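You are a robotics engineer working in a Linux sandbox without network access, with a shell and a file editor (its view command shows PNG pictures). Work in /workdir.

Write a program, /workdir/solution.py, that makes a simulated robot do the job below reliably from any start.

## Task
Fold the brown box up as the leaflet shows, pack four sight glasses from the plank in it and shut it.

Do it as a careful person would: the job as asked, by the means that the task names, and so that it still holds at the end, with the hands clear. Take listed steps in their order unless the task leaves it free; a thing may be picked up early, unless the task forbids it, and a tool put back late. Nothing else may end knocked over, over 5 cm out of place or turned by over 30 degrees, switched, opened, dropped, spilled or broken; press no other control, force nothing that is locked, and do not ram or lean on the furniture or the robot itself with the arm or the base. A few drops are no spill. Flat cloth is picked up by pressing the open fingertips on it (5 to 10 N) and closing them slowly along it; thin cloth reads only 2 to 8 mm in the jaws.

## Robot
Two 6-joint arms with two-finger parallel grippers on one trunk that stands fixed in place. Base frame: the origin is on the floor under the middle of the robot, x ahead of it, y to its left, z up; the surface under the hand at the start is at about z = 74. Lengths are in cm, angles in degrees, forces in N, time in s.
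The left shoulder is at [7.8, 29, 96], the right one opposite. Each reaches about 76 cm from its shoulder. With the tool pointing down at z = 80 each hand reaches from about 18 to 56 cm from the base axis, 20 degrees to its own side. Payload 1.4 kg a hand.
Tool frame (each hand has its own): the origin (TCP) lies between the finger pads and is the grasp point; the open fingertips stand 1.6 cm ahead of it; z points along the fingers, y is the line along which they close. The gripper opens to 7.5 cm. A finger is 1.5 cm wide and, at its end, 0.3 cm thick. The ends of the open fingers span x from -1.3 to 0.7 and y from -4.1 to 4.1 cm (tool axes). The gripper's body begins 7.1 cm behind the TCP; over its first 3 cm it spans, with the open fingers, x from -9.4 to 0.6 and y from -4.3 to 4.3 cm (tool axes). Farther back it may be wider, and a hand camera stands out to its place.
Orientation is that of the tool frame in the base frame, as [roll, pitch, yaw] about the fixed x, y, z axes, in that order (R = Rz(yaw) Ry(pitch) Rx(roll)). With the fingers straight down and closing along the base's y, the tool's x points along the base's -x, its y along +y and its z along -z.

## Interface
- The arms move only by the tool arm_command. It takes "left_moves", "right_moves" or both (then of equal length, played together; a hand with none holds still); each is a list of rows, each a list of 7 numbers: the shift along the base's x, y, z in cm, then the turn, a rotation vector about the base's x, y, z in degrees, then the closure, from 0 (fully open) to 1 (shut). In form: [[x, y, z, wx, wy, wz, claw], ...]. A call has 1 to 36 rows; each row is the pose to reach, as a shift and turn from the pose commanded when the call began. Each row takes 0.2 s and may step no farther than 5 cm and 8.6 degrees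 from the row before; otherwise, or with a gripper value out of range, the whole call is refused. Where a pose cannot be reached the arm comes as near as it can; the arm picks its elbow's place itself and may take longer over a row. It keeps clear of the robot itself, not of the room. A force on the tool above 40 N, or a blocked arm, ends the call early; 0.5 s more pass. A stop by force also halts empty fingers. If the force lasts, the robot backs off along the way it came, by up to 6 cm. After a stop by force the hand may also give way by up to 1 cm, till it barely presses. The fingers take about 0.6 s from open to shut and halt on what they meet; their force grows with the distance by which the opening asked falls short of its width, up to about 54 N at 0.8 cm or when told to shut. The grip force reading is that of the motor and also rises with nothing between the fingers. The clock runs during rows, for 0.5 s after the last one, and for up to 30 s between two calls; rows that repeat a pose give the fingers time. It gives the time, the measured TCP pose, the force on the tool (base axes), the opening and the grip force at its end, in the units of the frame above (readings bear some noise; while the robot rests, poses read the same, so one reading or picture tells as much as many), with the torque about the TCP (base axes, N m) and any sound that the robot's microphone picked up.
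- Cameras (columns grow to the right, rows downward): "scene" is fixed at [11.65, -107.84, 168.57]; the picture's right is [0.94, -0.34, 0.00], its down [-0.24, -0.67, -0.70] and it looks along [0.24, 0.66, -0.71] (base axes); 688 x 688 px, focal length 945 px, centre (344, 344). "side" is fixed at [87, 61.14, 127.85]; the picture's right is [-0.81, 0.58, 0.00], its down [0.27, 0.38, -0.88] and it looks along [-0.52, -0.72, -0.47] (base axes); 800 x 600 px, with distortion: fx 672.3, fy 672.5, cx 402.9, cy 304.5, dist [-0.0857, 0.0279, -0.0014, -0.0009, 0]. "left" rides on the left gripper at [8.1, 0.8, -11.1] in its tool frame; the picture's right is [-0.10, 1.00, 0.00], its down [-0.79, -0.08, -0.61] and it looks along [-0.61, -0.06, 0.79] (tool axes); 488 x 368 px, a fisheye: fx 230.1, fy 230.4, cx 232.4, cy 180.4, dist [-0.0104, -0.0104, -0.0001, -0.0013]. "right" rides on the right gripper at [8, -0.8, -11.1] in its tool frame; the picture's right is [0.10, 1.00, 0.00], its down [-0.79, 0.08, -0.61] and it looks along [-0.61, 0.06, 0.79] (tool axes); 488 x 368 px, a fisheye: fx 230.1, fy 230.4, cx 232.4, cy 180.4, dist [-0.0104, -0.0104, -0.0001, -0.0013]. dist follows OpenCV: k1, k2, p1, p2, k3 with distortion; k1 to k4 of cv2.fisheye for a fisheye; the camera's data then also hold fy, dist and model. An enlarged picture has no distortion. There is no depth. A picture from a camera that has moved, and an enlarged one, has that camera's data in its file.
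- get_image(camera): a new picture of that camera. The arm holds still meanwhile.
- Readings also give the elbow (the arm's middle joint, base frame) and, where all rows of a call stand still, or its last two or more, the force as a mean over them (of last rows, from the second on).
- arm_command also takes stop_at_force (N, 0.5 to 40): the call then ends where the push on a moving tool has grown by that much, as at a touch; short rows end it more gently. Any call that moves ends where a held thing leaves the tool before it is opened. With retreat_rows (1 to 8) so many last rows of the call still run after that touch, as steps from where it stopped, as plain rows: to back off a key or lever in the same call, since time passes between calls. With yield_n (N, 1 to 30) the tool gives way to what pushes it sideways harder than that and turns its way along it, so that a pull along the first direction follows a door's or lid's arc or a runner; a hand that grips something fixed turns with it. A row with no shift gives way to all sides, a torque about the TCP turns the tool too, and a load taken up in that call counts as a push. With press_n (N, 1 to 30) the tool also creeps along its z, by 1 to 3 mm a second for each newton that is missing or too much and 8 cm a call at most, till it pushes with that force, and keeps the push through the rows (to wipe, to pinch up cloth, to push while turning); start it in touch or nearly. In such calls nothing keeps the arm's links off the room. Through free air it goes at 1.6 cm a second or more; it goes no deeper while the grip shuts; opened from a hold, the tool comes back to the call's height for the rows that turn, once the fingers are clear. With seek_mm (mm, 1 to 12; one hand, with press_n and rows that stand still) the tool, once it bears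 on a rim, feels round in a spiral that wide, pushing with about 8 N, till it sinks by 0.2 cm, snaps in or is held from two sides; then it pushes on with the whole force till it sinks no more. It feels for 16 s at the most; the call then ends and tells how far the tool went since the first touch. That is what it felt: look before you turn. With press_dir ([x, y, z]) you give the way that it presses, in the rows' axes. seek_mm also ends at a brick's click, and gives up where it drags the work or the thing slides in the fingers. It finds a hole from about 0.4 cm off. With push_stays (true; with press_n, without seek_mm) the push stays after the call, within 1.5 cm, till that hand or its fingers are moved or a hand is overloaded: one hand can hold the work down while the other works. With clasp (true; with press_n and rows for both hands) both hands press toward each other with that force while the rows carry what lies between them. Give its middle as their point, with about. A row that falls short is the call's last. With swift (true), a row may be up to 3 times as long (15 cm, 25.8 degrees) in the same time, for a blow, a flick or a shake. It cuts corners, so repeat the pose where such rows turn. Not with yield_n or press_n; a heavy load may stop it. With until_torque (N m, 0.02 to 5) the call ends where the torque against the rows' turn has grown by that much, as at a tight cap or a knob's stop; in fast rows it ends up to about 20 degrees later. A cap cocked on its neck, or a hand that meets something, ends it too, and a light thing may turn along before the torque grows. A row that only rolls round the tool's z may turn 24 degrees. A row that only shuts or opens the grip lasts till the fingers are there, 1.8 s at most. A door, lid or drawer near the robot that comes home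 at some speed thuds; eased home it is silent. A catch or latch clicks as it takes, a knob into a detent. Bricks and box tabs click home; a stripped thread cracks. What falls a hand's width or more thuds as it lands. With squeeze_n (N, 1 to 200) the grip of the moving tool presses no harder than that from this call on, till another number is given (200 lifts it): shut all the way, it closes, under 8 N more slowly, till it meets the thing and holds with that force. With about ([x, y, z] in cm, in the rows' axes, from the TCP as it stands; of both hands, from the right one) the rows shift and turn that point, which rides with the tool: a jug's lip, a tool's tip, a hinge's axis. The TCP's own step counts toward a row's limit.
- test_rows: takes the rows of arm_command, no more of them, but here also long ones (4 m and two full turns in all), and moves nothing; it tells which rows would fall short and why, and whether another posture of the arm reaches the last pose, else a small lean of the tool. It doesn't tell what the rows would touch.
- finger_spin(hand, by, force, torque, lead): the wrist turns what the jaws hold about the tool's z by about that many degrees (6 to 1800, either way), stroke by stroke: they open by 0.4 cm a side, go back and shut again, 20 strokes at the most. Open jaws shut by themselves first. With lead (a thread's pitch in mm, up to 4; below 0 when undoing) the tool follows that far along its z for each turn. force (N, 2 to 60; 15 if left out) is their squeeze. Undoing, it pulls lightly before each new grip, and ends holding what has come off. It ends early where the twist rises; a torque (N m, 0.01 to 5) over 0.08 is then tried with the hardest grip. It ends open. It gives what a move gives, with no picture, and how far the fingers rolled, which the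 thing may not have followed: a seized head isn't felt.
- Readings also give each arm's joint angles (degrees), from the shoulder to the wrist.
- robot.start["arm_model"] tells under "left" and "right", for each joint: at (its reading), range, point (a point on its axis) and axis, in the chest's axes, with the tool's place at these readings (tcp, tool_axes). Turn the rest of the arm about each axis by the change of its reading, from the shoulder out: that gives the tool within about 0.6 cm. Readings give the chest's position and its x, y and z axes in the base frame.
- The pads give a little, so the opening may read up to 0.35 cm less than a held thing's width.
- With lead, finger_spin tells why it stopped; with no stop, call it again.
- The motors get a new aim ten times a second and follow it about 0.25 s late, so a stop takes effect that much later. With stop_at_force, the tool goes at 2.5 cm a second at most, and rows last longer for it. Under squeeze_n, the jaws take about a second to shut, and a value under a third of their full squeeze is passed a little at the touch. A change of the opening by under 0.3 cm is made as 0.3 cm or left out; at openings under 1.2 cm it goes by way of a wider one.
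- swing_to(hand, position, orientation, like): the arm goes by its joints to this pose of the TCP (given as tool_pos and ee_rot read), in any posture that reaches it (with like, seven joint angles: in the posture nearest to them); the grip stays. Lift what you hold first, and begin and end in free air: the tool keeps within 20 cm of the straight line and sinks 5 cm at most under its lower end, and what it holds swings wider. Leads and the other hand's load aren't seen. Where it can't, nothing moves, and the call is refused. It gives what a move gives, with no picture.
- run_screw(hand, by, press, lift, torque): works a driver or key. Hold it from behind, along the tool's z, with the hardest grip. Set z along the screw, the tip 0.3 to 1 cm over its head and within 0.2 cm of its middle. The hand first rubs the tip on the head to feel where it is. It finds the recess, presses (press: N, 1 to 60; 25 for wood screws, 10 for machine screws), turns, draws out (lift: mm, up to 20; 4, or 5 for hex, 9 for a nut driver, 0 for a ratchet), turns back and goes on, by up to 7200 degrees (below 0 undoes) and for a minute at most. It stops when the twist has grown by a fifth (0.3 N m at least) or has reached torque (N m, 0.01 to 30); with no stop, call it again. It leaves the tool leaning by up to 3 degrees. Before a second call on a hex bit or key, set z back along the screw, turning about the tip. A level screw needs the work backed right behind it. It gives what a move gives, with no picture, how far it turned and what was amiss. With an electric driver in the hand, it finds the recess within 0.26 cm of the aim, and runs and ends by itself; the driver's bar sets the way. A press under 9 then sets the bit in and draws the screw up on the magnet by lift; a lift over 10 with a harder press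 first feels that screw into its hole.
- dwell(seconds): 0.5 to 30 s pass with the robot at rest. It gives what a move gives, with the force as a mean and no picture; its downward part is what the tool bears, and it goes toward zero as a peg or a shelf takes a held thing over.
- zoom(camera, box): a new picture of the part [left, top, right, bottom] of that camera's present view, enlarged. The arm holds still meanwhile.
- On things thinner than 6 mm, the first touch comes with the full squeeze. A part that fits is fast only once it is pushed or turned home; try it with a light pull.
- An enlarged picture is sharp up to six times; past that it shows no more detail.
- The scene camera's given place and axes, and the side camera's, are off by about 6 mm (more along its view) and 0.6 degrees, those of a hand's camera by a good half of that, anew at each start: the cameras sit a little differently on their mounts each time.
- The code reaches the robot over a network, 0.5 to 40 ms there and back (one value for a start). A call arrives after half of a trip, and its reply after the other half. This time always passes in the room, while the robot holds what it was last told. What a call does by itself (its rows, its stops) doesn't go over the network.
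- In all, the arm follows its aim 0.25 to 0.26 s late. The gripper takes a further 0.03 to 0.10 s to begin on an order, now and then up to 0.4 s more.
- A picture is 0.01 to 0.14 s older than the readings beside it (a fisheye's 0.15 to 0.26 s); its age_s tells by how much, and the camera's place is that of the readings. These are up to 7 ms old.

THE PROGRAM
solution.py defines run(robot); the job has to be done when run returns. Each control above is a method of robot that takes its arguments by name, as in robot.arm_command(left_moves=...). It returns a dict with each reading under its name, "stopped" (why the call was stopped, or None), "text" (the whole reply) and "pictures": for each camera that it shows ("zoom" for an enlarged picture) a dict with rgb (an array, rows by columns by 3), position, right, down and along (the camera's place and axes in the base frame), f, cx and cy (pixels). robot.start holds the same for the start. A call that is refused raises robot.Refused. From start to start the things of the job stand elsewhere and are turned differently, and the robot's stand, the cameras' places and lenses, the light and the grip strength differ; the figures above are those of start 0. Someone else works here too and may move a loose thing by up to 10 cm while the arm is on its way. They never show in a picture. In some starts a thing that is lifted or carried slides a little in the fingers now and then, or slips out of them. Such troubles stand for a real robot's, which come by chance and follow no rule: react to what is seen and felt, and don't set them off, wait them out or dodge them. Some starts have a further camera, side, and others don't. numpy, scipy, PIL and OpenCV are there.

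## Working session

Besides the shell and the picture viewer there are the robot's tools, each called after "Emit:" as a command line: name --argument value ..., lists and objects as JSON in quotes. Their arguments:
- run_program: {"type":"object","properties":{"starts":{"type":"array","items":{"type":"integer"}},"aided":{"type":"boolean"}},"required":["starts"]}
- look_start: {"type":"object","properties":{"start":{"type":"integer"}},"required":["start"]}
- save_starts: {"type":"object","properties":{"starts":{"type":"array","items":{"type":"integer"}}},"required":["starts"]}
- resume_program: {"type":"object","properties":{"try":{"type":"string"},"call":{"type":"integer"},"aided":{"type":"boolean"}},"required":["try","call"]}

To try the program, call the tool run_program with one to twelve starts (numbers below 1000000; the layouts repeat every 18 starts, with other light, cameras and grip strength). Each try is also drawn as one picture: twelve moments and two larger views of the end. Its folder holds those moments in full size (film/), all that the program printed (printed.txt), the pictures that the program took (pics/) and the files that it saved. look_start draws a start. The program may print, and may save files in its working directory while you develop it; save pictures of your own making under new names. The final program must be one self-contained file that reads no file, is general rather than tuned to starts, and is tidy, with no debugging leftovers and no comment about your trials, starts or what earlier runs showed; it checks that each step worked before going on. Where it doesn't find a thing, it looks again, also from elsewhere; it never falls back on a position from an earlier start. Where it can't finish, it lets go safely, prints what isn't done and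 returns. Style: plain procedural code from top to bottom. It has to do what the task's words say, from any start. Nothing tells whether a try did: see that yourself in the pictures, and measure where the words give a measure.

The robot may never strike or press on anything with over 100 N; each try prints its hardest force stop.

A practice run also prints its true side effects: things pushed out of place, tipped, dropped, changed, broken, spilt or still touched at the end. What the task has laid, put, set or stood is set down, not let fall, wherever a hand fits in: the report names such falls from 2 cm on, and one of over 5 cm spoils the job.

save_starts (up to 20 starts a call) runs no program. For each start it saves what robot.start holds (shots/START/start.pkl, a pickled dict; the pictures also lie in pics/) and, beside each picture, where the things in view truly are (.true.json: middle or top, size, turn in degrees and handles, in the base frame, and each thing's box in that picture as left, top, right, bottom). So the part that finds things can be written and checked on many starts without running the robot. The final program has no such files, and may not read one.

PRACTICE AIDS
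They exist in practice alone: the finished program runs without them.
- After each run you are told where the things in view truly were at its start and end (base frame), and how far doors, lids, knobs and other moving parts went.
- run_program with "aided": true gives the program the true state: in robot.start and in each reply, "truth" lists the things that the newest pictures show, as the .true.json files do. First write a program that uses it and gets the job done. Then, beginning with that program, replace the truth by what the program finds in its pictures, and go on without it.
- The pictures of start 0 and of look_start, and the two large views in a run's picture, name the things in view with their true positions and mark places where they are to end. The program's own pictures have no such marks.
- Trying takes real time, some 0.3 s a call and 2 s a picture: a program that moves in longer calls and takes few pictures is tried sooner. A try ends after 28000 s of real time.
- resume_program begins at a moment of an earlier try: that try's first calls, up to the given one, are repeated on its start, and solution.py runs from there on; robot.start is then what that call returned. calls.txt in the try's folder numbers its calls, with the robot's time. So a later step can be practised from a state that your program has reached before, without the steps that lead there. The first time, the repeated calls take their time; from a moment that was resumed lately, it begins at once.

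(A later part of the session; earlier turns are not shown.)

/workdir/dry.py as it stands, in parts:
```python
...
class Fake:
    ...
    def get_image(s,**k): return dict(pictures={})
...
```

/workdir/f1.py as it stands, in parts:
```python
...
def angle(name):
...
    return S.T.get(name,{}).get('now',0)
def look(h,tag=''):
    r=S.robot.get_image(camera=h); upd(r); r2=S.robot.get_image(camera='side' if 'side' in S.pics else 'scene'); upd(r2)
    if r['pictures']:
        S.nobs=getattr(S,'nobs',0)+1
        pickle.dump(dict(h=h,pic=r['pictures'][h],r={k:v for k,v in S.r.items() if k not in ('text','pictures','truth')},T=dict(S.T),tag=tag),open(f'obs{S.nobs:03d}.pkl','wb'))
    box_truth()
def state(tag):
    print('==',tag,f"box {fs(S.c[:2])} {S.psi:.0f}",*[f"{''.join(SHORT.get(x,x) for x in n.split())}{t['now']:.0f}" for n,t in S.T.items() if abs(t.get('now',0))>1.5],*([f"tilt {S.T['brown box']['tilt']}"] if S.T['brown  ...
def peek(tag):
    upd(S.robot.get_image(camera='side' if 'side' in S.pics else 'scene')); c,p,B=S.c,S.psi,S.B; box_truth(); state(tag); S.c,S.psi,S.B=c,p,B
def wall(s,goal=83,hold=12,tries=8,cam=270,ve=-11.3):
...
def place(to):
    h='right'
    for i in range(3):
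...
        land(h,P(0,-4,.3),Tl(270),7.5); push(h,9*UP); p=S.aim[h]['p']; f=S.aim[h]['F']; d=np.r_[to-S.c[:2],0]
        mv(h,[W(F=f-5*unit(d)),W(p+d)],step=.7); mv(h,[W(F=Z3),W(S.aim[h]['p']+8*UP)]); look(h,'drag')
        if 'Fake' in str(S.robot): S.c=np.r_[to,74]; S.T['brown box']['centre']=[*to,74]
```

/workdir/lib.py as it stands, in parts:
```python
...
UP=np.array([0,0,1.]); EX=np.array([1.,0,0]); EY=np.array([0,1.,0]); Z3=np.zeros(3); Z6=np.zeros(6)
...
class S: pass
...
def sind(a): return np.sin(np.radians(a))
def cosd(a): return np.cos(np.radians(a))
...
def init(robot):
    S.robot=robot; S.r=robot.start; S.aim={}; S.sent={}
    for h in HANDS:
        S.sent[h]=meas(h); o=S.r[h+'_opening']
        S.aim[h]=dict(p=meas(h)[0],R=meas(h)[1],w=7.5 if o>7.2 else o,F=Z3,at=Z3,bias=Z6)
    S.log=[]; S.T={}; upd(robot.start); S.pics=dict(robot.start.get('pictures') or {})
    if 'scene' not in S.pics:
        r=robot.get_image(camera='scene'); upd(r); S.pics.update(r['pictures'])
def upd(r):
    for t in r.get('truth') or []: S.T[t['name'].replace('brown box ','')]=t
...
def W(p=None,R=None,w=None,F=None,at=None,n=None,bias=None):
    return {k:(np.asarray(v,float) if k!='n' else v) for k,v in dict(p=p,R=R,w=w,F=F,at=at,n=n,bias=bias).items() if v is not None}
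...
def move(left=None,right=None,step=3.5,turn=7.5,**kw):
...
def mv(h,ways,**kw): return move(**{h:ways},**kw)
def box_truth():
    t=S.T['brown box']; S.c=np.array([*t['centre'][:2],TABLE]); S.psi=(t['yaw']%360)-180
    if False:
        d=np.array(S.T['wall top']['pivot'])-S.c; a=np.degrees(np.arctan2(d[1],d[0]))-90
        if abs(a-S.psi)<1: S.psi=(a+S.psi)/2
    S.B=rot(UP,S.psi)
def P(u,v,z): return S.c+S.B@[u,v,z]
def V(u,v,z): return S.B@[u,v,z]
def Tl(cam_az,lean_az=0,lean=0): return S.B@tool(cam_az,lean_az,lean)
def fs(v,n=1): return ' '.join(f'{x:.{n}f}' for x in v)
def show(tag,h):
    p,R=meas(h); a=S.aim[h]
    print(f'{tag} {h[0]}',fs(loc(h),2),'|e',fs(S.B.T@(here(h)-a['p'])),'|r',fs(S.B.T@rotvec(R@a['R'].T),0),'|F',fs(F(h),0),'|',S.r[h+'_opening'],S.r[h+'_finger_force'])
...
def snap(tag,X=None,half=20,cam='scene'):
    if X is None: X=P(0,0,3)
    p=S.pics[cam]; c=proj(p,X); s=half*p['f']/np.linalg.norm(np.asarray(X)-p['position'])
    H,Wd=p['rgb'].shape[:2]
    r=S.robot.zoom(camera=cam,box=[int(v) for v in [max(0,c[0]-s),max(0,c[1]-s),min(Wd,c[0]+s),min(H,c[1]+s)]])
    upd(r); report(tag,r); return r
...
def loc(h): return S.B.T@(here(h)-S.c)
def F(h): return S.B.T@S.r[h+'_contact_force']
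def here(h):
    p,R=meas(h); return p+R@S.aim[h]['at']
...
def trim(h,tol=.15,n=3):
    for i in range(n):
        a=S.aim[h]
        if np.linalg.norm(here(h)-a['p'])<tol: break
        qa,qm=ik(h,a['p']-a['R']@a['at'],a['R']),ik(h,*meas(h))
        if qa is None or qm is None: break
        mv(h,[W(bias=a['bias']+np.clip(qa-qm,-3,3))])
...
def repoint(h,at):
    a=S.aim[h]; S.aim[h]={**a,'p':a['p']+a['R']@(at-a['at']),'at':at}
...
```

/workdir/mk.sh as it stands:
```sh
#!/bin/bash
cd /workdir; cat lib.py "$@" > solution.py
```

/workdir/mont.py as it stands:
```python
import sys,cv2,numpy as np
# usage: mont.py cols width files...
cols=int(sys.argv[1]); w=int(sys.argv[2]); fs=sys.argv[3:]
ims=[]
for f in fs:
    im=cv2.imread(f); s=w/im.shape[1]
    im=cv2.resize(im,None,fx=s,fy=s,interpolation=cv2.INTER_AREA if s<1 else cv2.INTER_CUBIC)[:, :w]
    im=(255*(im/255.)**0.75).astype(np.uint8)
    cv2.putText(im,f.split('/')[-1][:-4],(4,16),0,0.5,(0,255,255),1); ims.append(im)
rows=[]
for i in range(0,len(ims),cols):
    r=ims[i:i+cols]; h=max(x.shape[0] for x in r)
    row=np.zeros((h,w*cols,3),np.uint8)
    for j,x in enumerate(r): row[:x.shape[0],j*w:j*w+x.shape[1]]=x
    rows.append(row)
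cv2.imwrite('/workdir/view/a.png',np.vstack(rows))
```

```bash
cd /workdir && cat f1.py f2.py e1.py; ls runs/049_start15 runs/049_start15/* | head -60; cat runs/049_start15/printed.txt | head -80
```

```text
FLAPS={'far':('left side',(8.25,-2),0,4.23,270),'near':('right side',(-8.25,-2),180,4.23,270),
 'farw':('left lid wing',(7.78,-23),0,3.42,270),'nearw':('right lid wing',(-7.78,-23),180,3.42,270),
 'tuck':('lid flap',(0,-29.35),270,3.45,180),'inner':('inner wall',(0,13.2),90,4.5,180)}
def angle(name):
    if name=='inner wall': return sum(S.T.get(n,{}).get('now',0) for n in ('inner wall','wall top'))
    return S.T.get(name,{}).get('now',0)
def look(h,tag=''):
    r=S.robot.get_image(camera=h); upd(r); r2=S.robot.get_image(camera='side' if 'side' in S.pics else 'scene'); upd(r2)
    if r['pictures']:
        S.nobs=getattr(S,'nobs',0)+1
        pickle.dump(dict(h=h,pic=r['pictures'][h],r={k:v for k,v in S.r.items() if k not in ('text','pictures','truth')},T=dict(S.T),tag=tag),open(f'obs{S.nobs:03d}.pkl','wb'))
    box_truth()
def state(tag):
    print('==',tag,f"box {fs(S.c[:2])} {S.psi:.0f}",*[f"{''.join(SHORT.get(x,x) for x in n.split())}{t['now']:.0f}" for n,t in S.T.items() if abs(t.get('now',0))>1.5],*([f"tilt {S.T['brown box']['tilt']}"] if S.T['brown box']['tilt'] else []))
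def peek(tag):
    upd(S.robot.get_image(camera='side' if 'side' in S.pics else 'scene')); c,p,B=S.c,S.psi,S.B; box_truth(); state(tag); S.c,S.psi,S.B=c,p,B
def wall(s,goal=83,hold=12,tries=8,cam=270,ve=-11.3):
    h='right'; name='left side' if s>0 else 'right side'; out=90-90*s; L=4.23; level=-2; deep=150
    side=-np.sign(Tl(cam)[:,1]@V(s,0,0))
    def inner(w): return np.array([0,side*(w/2+.3),0])
    def more(): return S.aim[h]['F']+.7*(N-force(h)[2])*UP
    for attempt in range(tries+1):
        repoint(h,Z3); mv(h,[W(P(s*8.25,-4,7.5),Tl(cam,out,5),7.5,Z3,bias=Z6)]); look(h,name); state(name)
        th=angle(name); o=V(s,0,0)
        if th>=goal or attempt==tries: return th>=goal
        if th<6:
            t0=level-4; N=24
            land(h,P(s*13.0,ve,0),Tl(cam,out,t0),7.5,at=-inner(6.9)); push(h,7*UP,2)
            mv(h,[W(F=S.aim[h]['F']+4*o),W(S.aim[h]['p']-1.4*o)],step=.3); push(h,N*UP)
            for i in range(24):
                t0+=.6; mv(h,[W(R=Tl(cam,out,t0),F=more())],squeeze_n=200)
                if load_offset(h)@o<1.5: break
            level=t0; txt=f'level {t0:.1f} lo {load_offset(h)@o:.1f}'; repoint(h,Z3); w=7.5
            while w>5.6 and grip(h)<11:
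                w-=.35; mv(h,[W(w=w,F=more())]); txt+=f' g{grip(h):.0f}'
            w0=opening(h); repoint(h,inner(w0)); S.aim[h]['w']=0.; txt+=f' w0 {w0}'
            for t in (11,22,33):
                mv(h,[W(R=Tl(cam,out,level+t),F=more()+(4*o if t<30 else 0),at=inner(opening(h)-.2))],turn=6,squeeze_n=14); txt+=f' {opening(h)}/{force(h)[2]:.0f}'
                if S.r['stopped'] or opening(h)<4: break
            print(txt)
        else:
            d=min(4.5,7.5-L*cosd(th)-1.0); t0=level+1.5; N=21
            land(h,P(s*(8.25-d-.3),-2,.3),Tl(cam,out,t0),7.5,at=inner(7.5)); push(h,N*UP); txt=f'd {d:.1f} lo {load_offset(h)@o:.1f}'; w=7.5
            while w>d+.6 and grip(h)<7:
                w-=.35; mv(h,[W(w=w,F=more(),at=inner(w))])
            S.aim[h]['w']=0.; txt+=f' w0 {opening(h)}'; T=38
            for t in (12,25,T):
                mv(h,[W(R=Tl(cam,out,level+t),F=more()+(5*o if t==12 else 0),at=inner(opening(h)-.4))],turn=5,squeeze_n=12); txt+=f' {opening(h)}/{force(h)[2]:.0f}'
                if S.r['stopped']: break
            if th>20 and not S.r['stopped']:
                w=opening(h); S.aim[h]['w']=w; wt=(d-.4)*sind(deep)/sind(deep-T)
                for x in np.linspace(w,wt,max(2,int((w-wt)/.45)+1))[1:]:
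                    mv(h,[W(w=x,F=more(),at=inner(x),n=2)],squeeze_n=35); txt+=f' {opening(h)}/{force(h)[2]:.0f}'
                txt+=f' wt {wt:.1f}'; S.r=S.robot.dwell(seconds=hold); deep+=5
            print(txt,end=' '); peek('held')
        w=opening(h); S.aim[h]['w']=w; a=S.aim[h]
        mv(h,[W(w=7.5,at=inner(7.5),R=Tl(cam,out,level+20),F=6*UP,n=4),W(a['p']+6.5*UP,Tl(cam,out,10),F=Z3)],squeeze_n=200)
def place(to):
    h='right'
    for i in range(3):
        if np.linalg.norm(S.c[:2]-to)<1.8: return
        land(h,P(0,-4,.3),Tl(270),7.5); push(h,9*UP); p=S.aim[h]['p']; f=S.aim[h]['F']; d=np.r_[to-S.c[:2],0]
        mv(h,[W(F=f-5*unit(d)),W(p+d)],step=.7); mv(h,[W(F=Z3),W(S.aim[h]['p']+8*UP)]); look(h,'drag')
        if 'Fake' in str(S.robot): S.c=np.r_[to,74]; S.T['brown box']['centre']=[*to,74]
def rise(h,dz=8,**k):
    repoint(h,Z3); mv(h,[W(F=Z3),W(S.aim[h]['p']+dz*UP,bias=Z6,**k)])
def ear(s,e,top=155):
    h='right'; th=angle('left side' if s>0 else 'right side'); R=Tl(270,90,22); r=4.0
    def way(f,z=2.0):
        rho=.55*abs(cosd(f))+1.5*abs(sind(f)); k=np.interp(f,[0,15,155],[0,.7,3])
        n=np.array([s*cosd(f),e*sind(f),0]); q=np.array([s*(8.25+3.6*cosd(th)),e*8.33,z])+r*np.array([-s*sind(f),e*cosd(f),0])+rho*n
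        return W(P(*q),R,0,k*V(*n))
    mv(h,[way(-28,7.5)]); trim(h); mv(h,[way(-28)]+[way(f) for f in range(-10,top+1,15)],step=1.2)
    show('ear',h); peek('bent')
    mv(h,[way(top-40),way(top-55,7.5)],step=2)
def ears():
    land('left',P(0,15.5,.3),Tl(215,-60,32),0); push('left',12*UP)
    for s,e in ((1,1),(-1,1),(-1,-1),(1,-1)): ear(s,e)
    rise('left'); look('right','ears'); state('ears')
def run(robot):
    init(robot); upd(robot.get_image(camera='side')); box_truth()
    rise('right',2); place(np.array([38,-17.]))
    move(right=[W(P(0,-3,10),Tl(270,90,22),0)],left=[W(P(0,18,10),Tl(215,-60,32),0)])
    ears()
runs/049_start15/calls.txt
runs/049_start15/film.png
runs/049_start15/log2.pkl
runs/049_start15/obs001.pkl
runs/049_start15/obs002.pkl
runs/049_start15/printed.txt
runs/049_start15/solution.py

runs/049_start15:
calls.txt
film
film.png
log2.pkl
obs001.pkl
obs002.pkl
pics
printed.txt
solution.py

runs/049_start15/film:
00_0s.png
01_23s.png
02_45s.png
03_69s.png
04_90s.png
05_113s.png
06_156s.png
07_193s.png
08_241s.png
09_299s.png
10_353s.png
11_419s.png

runs/049_start15/pics:
395_side.json
395_side.png
396_scene.json
396_scene.png
397_side.json
397_side.png
415_right.json
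415_right.png
416_side.json
416_side.png
432_side.json
432_side.png
438_side.json
438_side.png
443_side.json
443_side.png
450_side.json
450_side.png
454_right.json
454_right.png
455_side.json
455_side.png
ear r 7.60 5.06 2.13 |e 1.3 -0.1 0.1 |r -1 -2 -2 |F -4 -0 1 | 0.0 40.7
== bent box 36.9 -17.7 -4 NS82 FS86 FfE3
UNREACH gap 4 23 -0.0
ear r -7.53 4.75 1.79 |e -1.5 -0.4 -0.2 |r -1 3 -2 |F 1 2 -1 | 0.0 40.6
== bent box 41.7 -17.5 8 NS86 FS84 FfE3
ear r -7.53 -5.10 2.09 |e -1.7 0.1 0.1 |r 1 3 2 |F 2 0 -1 | 0.0 40.8
== bent box 41.8 -17.5 8 NS83 NbE2 FS84 FfE3
ear r 7.08 -5.09 2.11 |e 1.2 0.1 0.1 |r 0 -3 0 |F -3 -1 1 | 0.0 40.4
== bent box 42.2 -17.5 10 NS83 NbE2 FS84 FfE2
== ears box 42.2 -17.5 10 NS83 NbE2 FS84 FfE2
```

```bash
cd /workdir && python3 mont.py 3 520 runs/049_start15/pics/416_side.png runs/049_start15/pics/432_side.png runs/049_start15/pics/438_side.png runs/049_start15/pics/443_side.png runs/049_start15/pics/450_side.png runs/049_start15/pics/454_right.png
```

```text
(no output)
```

View /workdir/view/a.png

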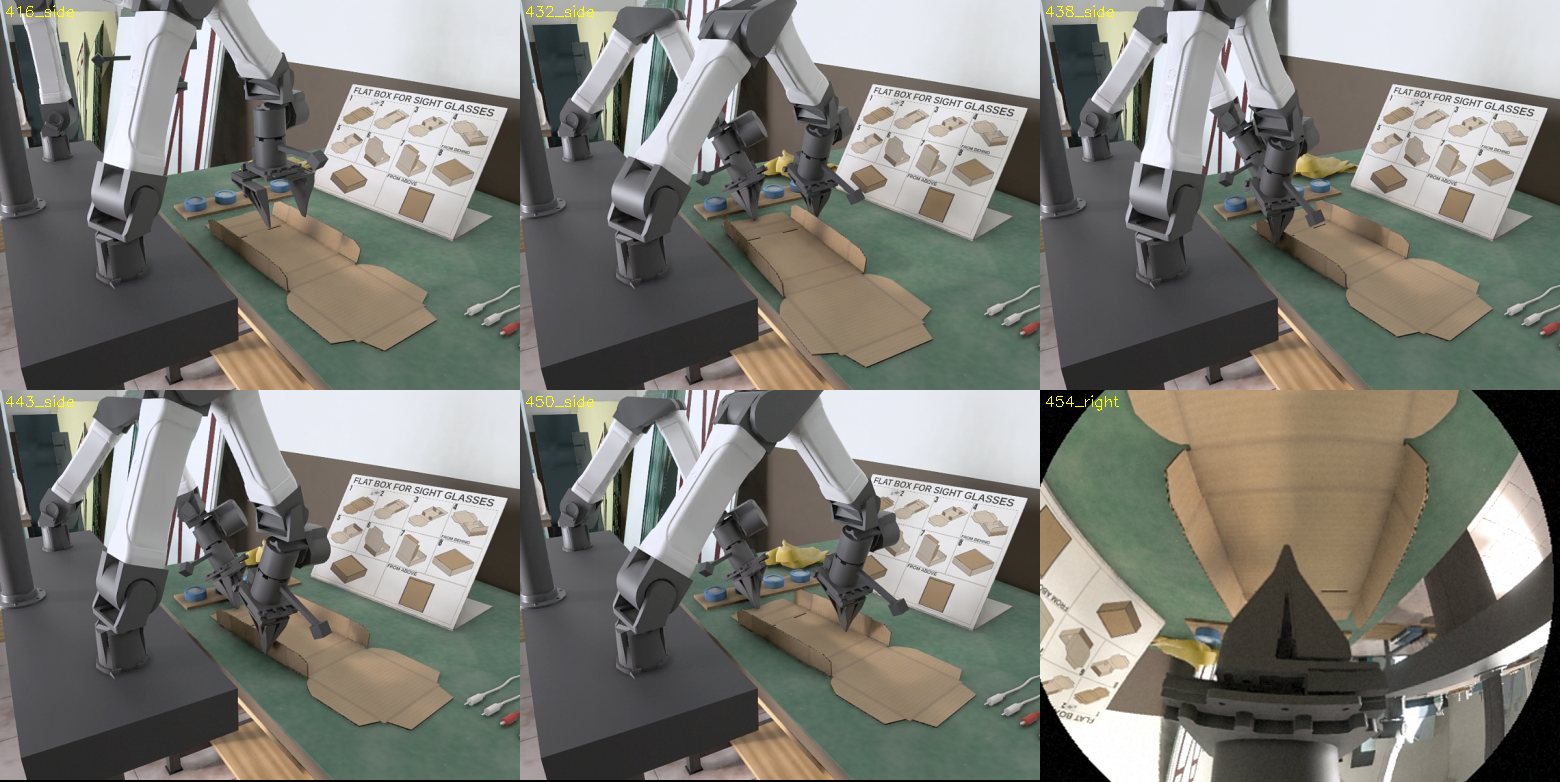

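```bash
cd /workdir
cat dry.py; cat > f2.py <<'E'
def rise(h,dz=8,**k):
    repoint(h,Z3); mv(h,[W(F=Z3),W(S.aim[h]['p']+dz*UP,bias=Z6,**k)])
def wall_angle(s): return angle('left side' if s>0 else 'right side')
def hold(h,s,v,R,z=1.4):
    u=s*(8.25+3*cosd(wall_angle(s)))
    mv(h,[W(P(u,v,8),R,4.5,Z3,Z3,bias=Z6)]); trim(h); mv(h,[W(P(u,v,z))]); trim(h)
    mv(h,[W(P(s*8.25,v,z),w=0,n=4),W(n=2)],squeeze_n=200); show('hold',h)
def let_go(h):
    mv(h,[W(here(h),w=4.5,F=Z3,n=3),W(here(h)+8*UP,bias=Z6)])
def ear(h,s,e,R,top=150):
    th=wall_angle(s); r=4.0
    def way(f,z=1.8):
        rho=.55*abs(cosd(f))+1.5*abs(sind(f)); k=np.interp(f,[0,15,155],[0,.7,3])
        n=np.array([s*cosd(f),e*sind(f),0]); q=np.array([s*(8.25+3.6*cosd(th)),e*8.33,z])+r*np.array([-s*sind(f),e*cosd(f),0])+rho*n
        return W(P(*q),R,0,k*V(*n))
    mv(h,[way(-28,7.5)]); trim(h); mv(h,[way(-28)]+[way(f) for f in range(-10,top+1,16)],step=1.2)
    show('ear',h); peek('bent')
    mv(h,[way(top-40),way(top-55,7.5)],step=2)
def ears():
    hold('left',-1,6,Tl(90,270,32)); look('right'); state('held')
    for s,e in ((1,1),(1,-1),(-1,-1)): ear('right',s,e,Tl(270,90,22 if s>0 else 32))
    let_go('left'); mv('left',[W(P(-9,12,9),Tl(90,270,25),0)]); look('right'); state('ears')
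    hold('right',1,0,Tl(270,90,15)); look('left'); state('held')
    ear('left',-1,1,Tl(90,270,25)); look('left'); state('ears')
E
cat > e1.py <<'E'
def run(robot):
    init(robot); upd(robot.get_image(camera='side')); box_truth()
    rise('right',2); place(np.array([38,-17.]))
    move(right=[W(P(6,-8,10),Tl(270,90,22),0)],left=[W(P(-8,10,12),Tl(90,270,32),4)])
    ears()
E
./mk.sh f1.py f2.py e1.py && python3 dry.py 15
```

```text
import sys,pickle,json,glob,runpy,numpy as np,io,contextlib
from scipy.spatial.transform import Rotation as Rot
class Fake:
    class Refused(Exception): pass
    def __init__(s,n):
        s.start=pickle.load(open(f'/workdir/shots/{n}/start.pkl','rb'))
        s.truth=[t for f in glob.glob(f'/workdir/shots/{n}/pics/*.true.json') for t in json.load(open(f))['things']]
        s.start['truth']=s.truth; s.r={k:v for k,v in s.start.items() if k not in('pictures','truth','arm_model')}
        s.cmd={h:(np.array(s.r[h+'_tool_pos']),Rot.from_euler('xyz',s.r[h+'_ee_rot'],degrees=True)) for h in('left','right')}
    def arm_command(s,left_moves=None,right_moves=None,**kw):
        for h,m in(('left',left_moves),('right',right_moves)):
            if m:
                p,R=s.cmd[h]; p=p+m[-1][:3]; R=Rot.from_rotvec(m[-1][3:6],degrees=True)*R; s.cmd[h]=(p,R)
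                M=R.as_matrix(); q=p.copy(); q[2]=max(q[2],74-1.6*M[2,2]+abs(M[2,1])*3.75*(1-m[-1][6])); s.r[h+'_contact_force']=[0,0,min(25,30*(q[2]-p[2]))]; s.r[h+'_opening']=7.5*(1-m[-1][6])
                s.r[h+'_tool_pos']=list(q); s.r[h+'_ee_rot']=list(R.as_euler('xyz',degrees=True))
        return dict(s.r,pictures={})
    def zoom(s,**k): return dict(pictures={})
    def get_image(s,**k): return dict(pictures={})
    def dwell(s,**k): return dict(s.r,pictures={})
for n in sys.argv[1:]:
    o=io.StringIO()
    with contextlib.redirect_stdout(o): runpy.run_path('/workdir/solution.py')['run'](Fake(int(n)))
    L=o.getvalue().splitlines()
    print(n,[(l,L[i+1][:14] if i+1<len(L) else '') for i,l in enumerate(L) if 'UNREACH' in l][:6])
15 [('UNREACH right 1 2 -0.7', 'hold l -8.25 6')]
```

Emit:
resume_program --try "048_start15" --call 354 --aided true

```text
start 15: the program ran to its end; ended at 448 s after 94 calls; force stops 0; side effects: sg box left side is still touched; picture: runs/050_start15/film.png
truly, at the start (base frame, cm): brown box middle [43.7, -16.9, 74.1], turned -174.0 degrees; sight glass middle [48.5, 8.7, 75.8], turned 80.0 degrees; brown box inside top [43.7, -17.1, 74.3], turned -174.0 degrees; sight glass middle [32.5, 8.7, 75.8], turned 0.0 degrees; sight glass middle [56.5, 8.7, 75.8], turned 120.0 degrees; sight glass middle [40.5, 8.7, 75.8], turned 40.0 degrees; plank middle [44.5, 8.7, 74.4], turned -90.0 degrees; brown box right side middle [33.4, -18.0, 74.1], turned to 0.0 degrees (shut 90.0, open 0.0); brown box right front ear middle [32.3, -7.0, 74.1], turned to -0.0 degrees (shut 90.0, open 0.0); brown box inner wall middle [42.1, -1.3, 74.1], turned to 0.0 degrees (shut 90.0, open 0.0); brown box wall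 top middle [42.3, -3.7, 74.1], turned to -0.0 degrees (shut 90.0, open 0.0); brown box front wall middle [42.6, -6.2, 74.1], turned to -0.0 degrees (shut 90.0, open 0.0); brown box right back ear middle [34.5, -28.7, 74.1], turned to 0.0 degrees (shut 90.0, open 0.0); brown box back wall middle [44.8, -27.7, 74.1], turned to -0.0 degrees (shut 90.0, open 0.0); brown box left front ear middle [52.8, -4.9, 74.1], turned to -0.0 degrees (shut 90.0, open 0.0); duster middle [64.8, 21.9, 76.0], its own corners [[53.0, 22.4, 74.1], [65.1, 27.8, 74.1], [76.0, 13.9, 76.5], [72.8, 23.3, 75.8]], 21% lying open
truly, at the end (base frame, cm): brown box middle [38.6, -17.4, 74.2], turned -180.0 degrees; sight glass middle [48.5, 8.7, 75.8], turned 80.0 degrees; brown box inside top [38.6, -17.5, 74.3], turned -180.0 degrees; sight glass middle [32.5, 8.7, 75.8], turned 0.0 degrees; sight glass middle [56.5, 8.7, 75.8], turned 120.0 degrees; sight glass middle [40.5, 8.7, 75.8], turned 40.0 degrees; brown box left side middle [46.7, -17.3, 76.3], turned to 91.3 degrees (shut 90.0, open 0.0); brown box right front ear middle [32.6, -8.2, 76.6], turned to 70.2 degrees (shut 90.0, open 0.0); brown box front wall middle [38.5, -6.5, 74.2], turned to 0.6 degrees (shut 90.0, open 0.0); brown box wall top middle [38.5, -4.0, 74.2], turned to 0.5 degrees (shut 90.0, open 0.0); brown box left back ear middle [46.7, -28.1, 76.3], turned to 1.7 degrees (shut 90.0, open 0.0); brown box inner wall middle [38.5, -1.6, 74.3], turned to 1.1 degrees (shut 90.0, open 0.0); brown box left front ear middle [46.6, -6.3, 76.3], turned to 1.1 degrees (shut 90.0, open 0.0); brown box right side middle [30.2, -17.4, 76.3], turned to 82.2 degrees (shut 90.0, open 0.0); brown box back wall middle [38.7, -28.2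, 74.1], turned to 0.1 degrees (shut 90.0, open 0.0); brown box right back ear middle [32.6, -26.1, 76.6], turned to 81.4 degrees (shut 90.0, open 0.0)
truly, parts that move: brown box right side turns from 90 (shut) to 0 (open) degrees: 0 at the start, 0 to 91.7 on the way, 82.2 at the end; brown box right front ear turns from 90 (shut) to 0 (open) degrees: -0 at the start, -0 to 139.6 on the way, 70.2 at the end; brown box inner wall turns from 90 (shut) to 0 (open) degrees: 0 at the start, 0 to 1.2 on the way, 1.1 at the end; brown box wall top turns from 90 (shut) to 0 (open) degrees: -0 at the start, -0.1 to 0.7 on the way, 0.5 at the end; brown box front wall turns from 90 (shut) to 0 (open) degrees: -0 at the start, -0 to 0.6 on the way, 0.6 at the end; brown box right back ear turns from 90 (shut) to 0 (open) degrees: 0 at the start, -1.1 to 162.2 on the way, 81.4 at the end; brown box back wall turns from 90 (shut) to 0 (open) degrees: -0 at the start, -1.1 to 0.4 on the way, 0.1 at the end; brown box left front ear turns from 90 (shut) to 0 (open) degrees: -0 at the start, -0 to 1.4 on the way, 1.1 at the end
hold l -8.45 6.10 1.23 |e -0.2 0.1 -0.2 |r 0 0 0 |F -1 2 2 | 0.22 52.8
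== held box 38.1 -17.4 3 NS89 FS78
ear r 7.97 5.36 2.08 |e 2.0 -0.1 0.3 |r -0 -3 -1 |F -2 0 1 | 0.0 40.4
== bent box 37.2 -18.2 0 NS90 FS100
ear r 6.82 -5.50 2.41 |e 2.3 -0.0 0.6 |r 0 -5 1 |F -1 -1 1 | 0.0 39.9
== bent box 36.9 -17.7 1 NS92 FS105 FbE2
ear r -6.41 -5.38 1.96 |e -1.3 0.1 0.2 |r 1 2 1 |F 1 -2 -1 | 0.0 40.9
== bent box 38.2 -17.5 2 NS89 NbE162 FS105 FbE2
== ears box 38.2 -17.5 2 NS83 NbE82 FS105 FbE2
hold r 8.48 0.25 1.61 |e 0.2 0.2 0.2 |r 0 -1 -0 |F -3 -1 0 | 0.28 6.0
== held box 38.3 -16.8 -1 NS83 NbE82 FS91 FbE2
ear l -6.45 5.30 1.97 |e -0.8 -0.2 0.2 |r -1 2 -1 |F -3 4 0 | 0.0 40.8
== bent box 38.8 -18.2 4 NS88 NbE82 NfE140 FS91 FbE2
== ears box 38.6 -17.4 0 NS82 NbE81 NfE70 FS91 FbE2
```

```bash
cd /workdir && ls runs/050_start15/pics | grep png | tr '\n' ' '; cat lg.py; tail -42 runs/050_start15/calls.txt | cut -c1-150
```

```text
396_side.png 397_scene.png 398_side.png 417_right.png 418_side.png 438_right.png 439_side.png 449_right.png 450_side.png 455_side.png 463_side.png 468_side.png 472_right.png 473_side.png 483_left.png 484_side.png 491_side.png 493_left.png 494_side.png import sys,glob
exec(open('lib.py').read())
d=glob.glob(f'runs/{sys.argv[1]}_*')[0]; L=pickle.load(open(d+'/log2.pkl','rb')); h={'l':'left','r':'right'}[sys.argv[2]]
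for i in range(int(sys.argv[3]),min(len(L),int(sys.argv[4]))):
    c,r,kw=L[i]; R=from_rpy(r[h+'_ee_rot']); p=np.array(r[h+'_tool_pos'])+1.6*R[:,2]
    qc,qm=ik(h,*c[h]),ik(h,p,R)
    print(i,'p',fs(p-[0,0,74],2),'| cmd-p',fs(c[h][0]-p,2),'| dq',fs(qm-qc) if qc is not None and qm is not None else '','| F',fs(r[h+'_contact_force'],0),'| w',r[h+'_opening'],r[h+'_finger_force'],'STOP' if r['stopped'] else '')
407 399.6 s arm_command
408 400.4 s arm_command
409 401.1 s arm_command
410 405.9 s arm_command
411 405.9 s get_image
412 407.6 s arm_command
413 409.4 s arm_command
414 410.1 s arm_command
415 410.8 s arm_command
416 411.5 s arm_command
417 416.5 s arm_command
418 416.5 s get_image
419 418.1 s arm_command
420 419.6 s arm_command
421 420.3 s arm_command
422 425.3 s arm_command
423 425.3 s get_image
424 426.9 s arm_command
425 428.7 s arm_command
426 429.6 s arm_command
427 429.6 s get_image
428 429.6 s get_image
429 431.2 s arm_command
430 431.9 s arm_command
431 432.6 s arm_command
432 433.4 s arm_command
433 434.3 s arm_command
434 435.0 s arm_command
435 435.8 s arm_command
436 436.5 s arm_command
437 438.2 s arm_command
438 438.2 s get_image
439 438.2 s get_image
440 439.0 s arm_command
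441 439.7 s arm_command
442 440.4 s arm_command
443 441.2 s arm_command
444 445.9 s arm_command
445 445.9 s get_image
446 447.5 s arm_command
447 447.5 s get_image
448 447.5 s get_image
```

```bash
cd /workdir && cat > crop.py <<'E'
import sys,cv2,numpy as np
# crop.py cols scale l t r b files...
cols,sc=int(sys.argv[1]),float(sys.argv[2]); l,t,r,b=map(int,sys.argv[3:7]); T=[]
for f in sys.argv[7:]:
    im=cv2.resize(cv2.imread(f)[t:b,l:r],None,fx=sc,fy=sc,interpolation=cv2.INTER_CUBIC); cv2.putText(im,f.split('/')[-1][:-4],(3,14),0,.5,(0,255,255),1); T.append(im)
while len(T)%cols: T.append(T[0]*0)
cv2.imwrite('view/a.png',np.vstack([np.hstack(T[i:i+cols]) for i in range(0,len(T),cols)]))
E
cd runs/050_start15/pics && python3 - <<'E'
import json,glob
print(glob.glob('*')[:6])
E
cd /workdir; python3 crop.py 3 2 290 220 560 430 runs/050_start15/pics/{450,455,463,468,484,491}_side.png
```

```text
['438_right.json', '493_left.png', '450_side.json', '398_side.json', '396_side.png', '491_side.png']
```

View /workdir/view/a.png

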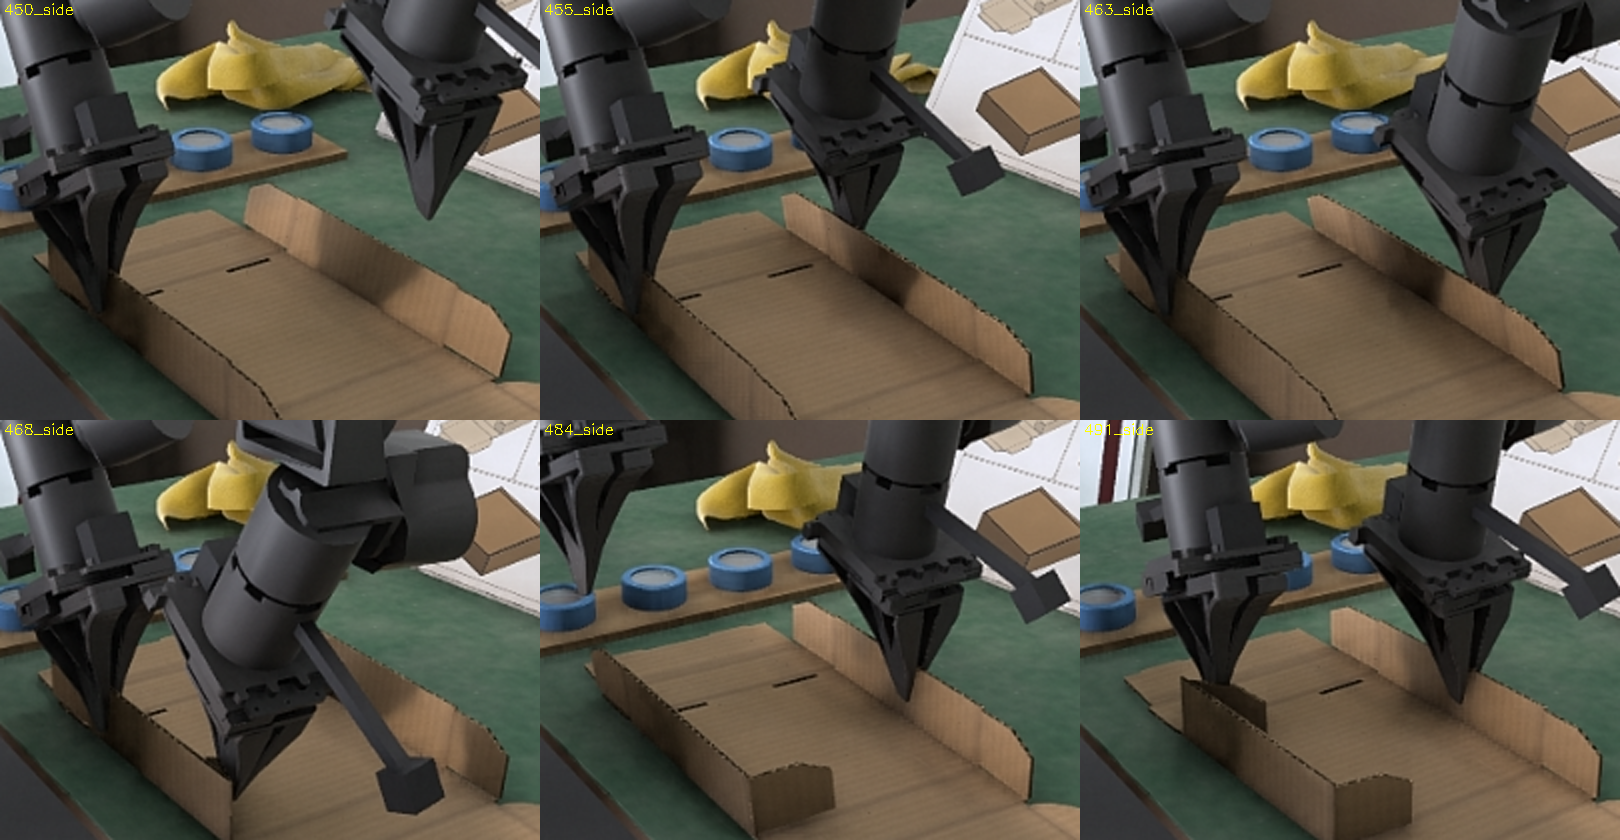

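```bash
cd /workdir && cat > e1.py <<'E'
def run(robot):
    init(robot); upd(robot.get_image(camera='side')); box_truth()
    S.aim['left']['w']=0.
    h='right'; R=Tl(270,90,22)
    mv(h,[W(P(12,-12.5,8),R,0)]); trim(h); mv(h,[W(P(12,-12.5,2.4))])
    for u in np.arange(10.8,5.5,-.55):
        mv(h,[W(P(u,-12.7,2.4))]); upd(robot.get_image(camera='side'))
        print(f'{u:.1f}',fs(loc(h)),'F',fs(F(h)),angle('left side'),angle('left back ear'),angle('left front ear'),angle('back wall'),S.T['brown box']['centre'],S.T['brown box']['tilt'])
    snap('end',P(8,-11,2),7,'side')
E
./mk.sh f1.py f2.py e1.py; grep -n "get_image" runs/050_start15/calls.txt | sed -n '28,40p' | tr '\n' ';'
```

```text
258:258 252.8 s get_image;259:259 252.8 s get_image;290:290 284.8 s get_image;291:291 284.8 s get_image;314:314 306.0 s get_image;317:317 308.7 s get_image;318:318 308.7 s get_image;350:350 350.5 s get_image;353:353 353.1 s get_image;354:354 353.1 s get_image;355:355 353.1 s get_image;356:356 353.1 s get_image;375:375 370.7 s get_image;
```

Emit:
resume_program --try "050_start15" --call 405 --aided true

```text
start 15: the program crashed; ended at 410 s after 27 calls; force stops 0; side effects: sg box right side is still touched; sg box left back ear is still touched; picture: runs/051_start15/film.png
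truly, at the start (base frame, cm): brown box middle [43.7, -16.9, 74.1], turned -174.0 degrees; sight glass middle [48.5, 8.7, 75.8], turned 80.0 degrees; brown box inside top [43.7, -17.1, 74.3], turned -174.0 degrees; sight glass middle [32.5, 8.7, 75.8], turned 0.0 degrees; sight glass middle [56.5, 8.7, 75.8], turned 120.0 degrees; sight glass middle [40.5, 8.7, 75.8], turned 40.0 degrees; plank middle [44.5, 8.7, 74.4], turned -90.0 degrees; brown box right side middle [33.4, -18.0, 74.1], turned to 0.0 degrees (shut 90.0, open 0.0); brown box right front ear middle [32.3, -7.0, 74.1], turned to -0.0 degrees (shut 90.0, open 0.0); brown box inner wall middle [42.1, -1.3, 74.1], turned to 0.0 degrees (shut 90.0, open 0.0); brown box wall top middle [42.3, -3.7, 74.1], turned to -0.0 degrees (shut 90.0, open 0.0); brown box front wall middle [42.6, -6.2, 74.1], turned to -0.0 degrees (shut 90.0, open 0.0); brown box right back ear middle [34.5, -28.7, 74.1], turned to 0.0 degrees (shut 90.0, open 0.0); brown box back wall middle [44.8, -27.7, 74.1], turned to -0.0 degrees (shut 90.0, open 0.0); brown box left front ear middle [52.8, -4.9, 74.1], turned to -0.0 degrees (shut 90.0, open 0.0); duster middle [64.8, 21.9, 76.0], its own corners [[53.0, 22.4, 74.1], [65.1, 27.8, 74.1], [76.0, 13.9, 76.5], [72.8, 23.3, 75.8]], 21% lying open
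truly, at the end (base frame, cm): brown box middle [37.9, -17.6, 74.2], turned -178.0 degrees; sight glass middle [48.5, 8.7, 75.8], turned 80.0 degrees; brown box inside top [37.9, -17.8, 74.3], turned -178.0 degrees; sight glass middle [32.5, 8.7, 75.8], turned 0.0 degrees; sight glass middle [56.5, 8.7, 75.8], turned 120.0 degrees; sight glass middle [40.5, 8.7, 75.8], turned 40.0 degrees; brown box left back ear middle [45.0, -27.9, 76.2], turned to 28.1 degrees (shut 90.0, open 0.0); brown box right front ear middle [29.4, -6.8, 76.3], turned to 0.4 degrees (shut 90.0, open 0.0); brown box right side middle [29.7, -17.9, 76.3], turned to 89.2 degrees (shut 90.0, open 0.0); brown box back wall middle [38.2, -28.4, 74.2], turned to -0.2 degrees (shut 90.0, open 0.0); brown box front wall middle [37.6, -6.8, 74.2], turned to 0.1 degrees (shut 90.0, open 0.0); brown box left lid wing middle [47.9, -38.7, 74.2], turned to 0.6 degrees (shut 90.0, open 0.0); brown box wall top middle [37.5, -4.3, 74.2], turned to -0.1 degrees (shut 90.0, open 0.0); brown box lid middle [38.6, -38.7, 74.2], turned to 0.2 degrees (shut 90.0, open 0.0); brown box inner wall middle [37.4, -1.9, 74.2], turned to -0.0 degrees (shut 90.0, open 0.0); brown box left side middle [45.9, -17.4, 76.3], turned to 95.0 degrees (shut 90.0, open 0.0)
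truly, parts that move: brown box right side turns from 90 (shut) to 0 (open) degrees: 0 at the start, 0 to 89.7 on the way, 89.2 at the end; brown box right front ear turns from 90 (shut) to 0 (open) degrees: -0 at the start, -0 to 0.4 on the way, 0.4 at the end; brown box inner wall turns from 90 (shut) to 0 (open) degrees: 0 at the start, 0 to 0 on the way, -0 at the end; brown box wall top turns from 90 (shut) to 0 (open) degrees: -0 at the start, -0.1 to -0 on the way, -0.1 at the end; brown box front wall turns from 90 (shut) to 0 (open) degrees: -0 at the start, -0 to 0.4 on the way, 0.1 at the end; brown box right back ear turns from 90 (shut) to 0 (open) degrees: 0 at the start, -1.1 to 0 on the way, -1.1 at the end; brown box back wall turns from 90 (shut) to 0 (open) degrees: -0 at the start, -0.2 to 0.1 on the way, -0.2 at the end; brown box left front ear turns from 90 (shut) to 0 (open) degrees: -0 at the start, -0 to 0.2 on the way, 0.2 at the end
10.8 10.6 -12.6 2.2 F 3.3 -1.0 -0.7 77.5 -0.0 0.2 -0.0 [38.1, -17.4, 74.1] 0
10.2 10.2 -12.6 2.2 F 3.3 -0.1 -1.2 77.5 -0.0 0.2 -0.0 [38.1, -17.4, 74.1] 0
9.7 9.7 -12.7 2.2 F 4.0 -0.4 -1.7 77.5 1.1 0.2 -0.0 [38.1, -17.4, 74.1] 0
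9.1 9.3 -12.8 2.2 F 4.2 -0.3 -0.8 78.2 6.0 0.2 0.0 [38.1, -17.4, 74.1] 0
8.6 8.8 -12.7 2.2 F 3.4 0.1 -0.1 82.2 9.5 0.2 0.0 [38.1, -17.4, 74.1] 0
8.0 8.3 -12.8 2.2 F 4.2 -1.0 -0.5 85.7 13.7 0.2 -0.0 [38.0, -17.5, 74.2] 0
7.5 7.9 -12.8 2.2 F 3.5 -0.8 -1.1 89.5 15.8 0.2 -0.0 [38.0, -17.5, 74.2] 0
6.9 7.4 -12.8 2.2 F 3.0 0.3 -1.5 91.9 19.7 0.2 -0.1 [38.0, -17.5, 74.2] 0
6.4 6.9 -12.8 2.2 F 4.2 -1.1 -0.6 93.7 23.8 0.2 -0.1 [38.0, -17.6, 74.2] 0
5.8 6.4 -12.8 2.2 F 2.3 -0.5 -1.4 95.0 28.1 0.2 -0.2 [37.9, -17.6, 74.2] 0
Traceback (most recent call last):
  File "solution.py", line 305, in run
    snap('end',P(8,-11,2),7,'side')
    ~~~~^^^^^^^^^^^^^^^^^^^^^^^^^^^
  File "solution.py", line 154, in snap
    p=S.pics[cam]; c=proj(p,X); s=half*p['f']/np.linalg.norm(np.asarray(X)-p['position'])
      ~~~~~~^^^^^
KeyError: 'side'
```

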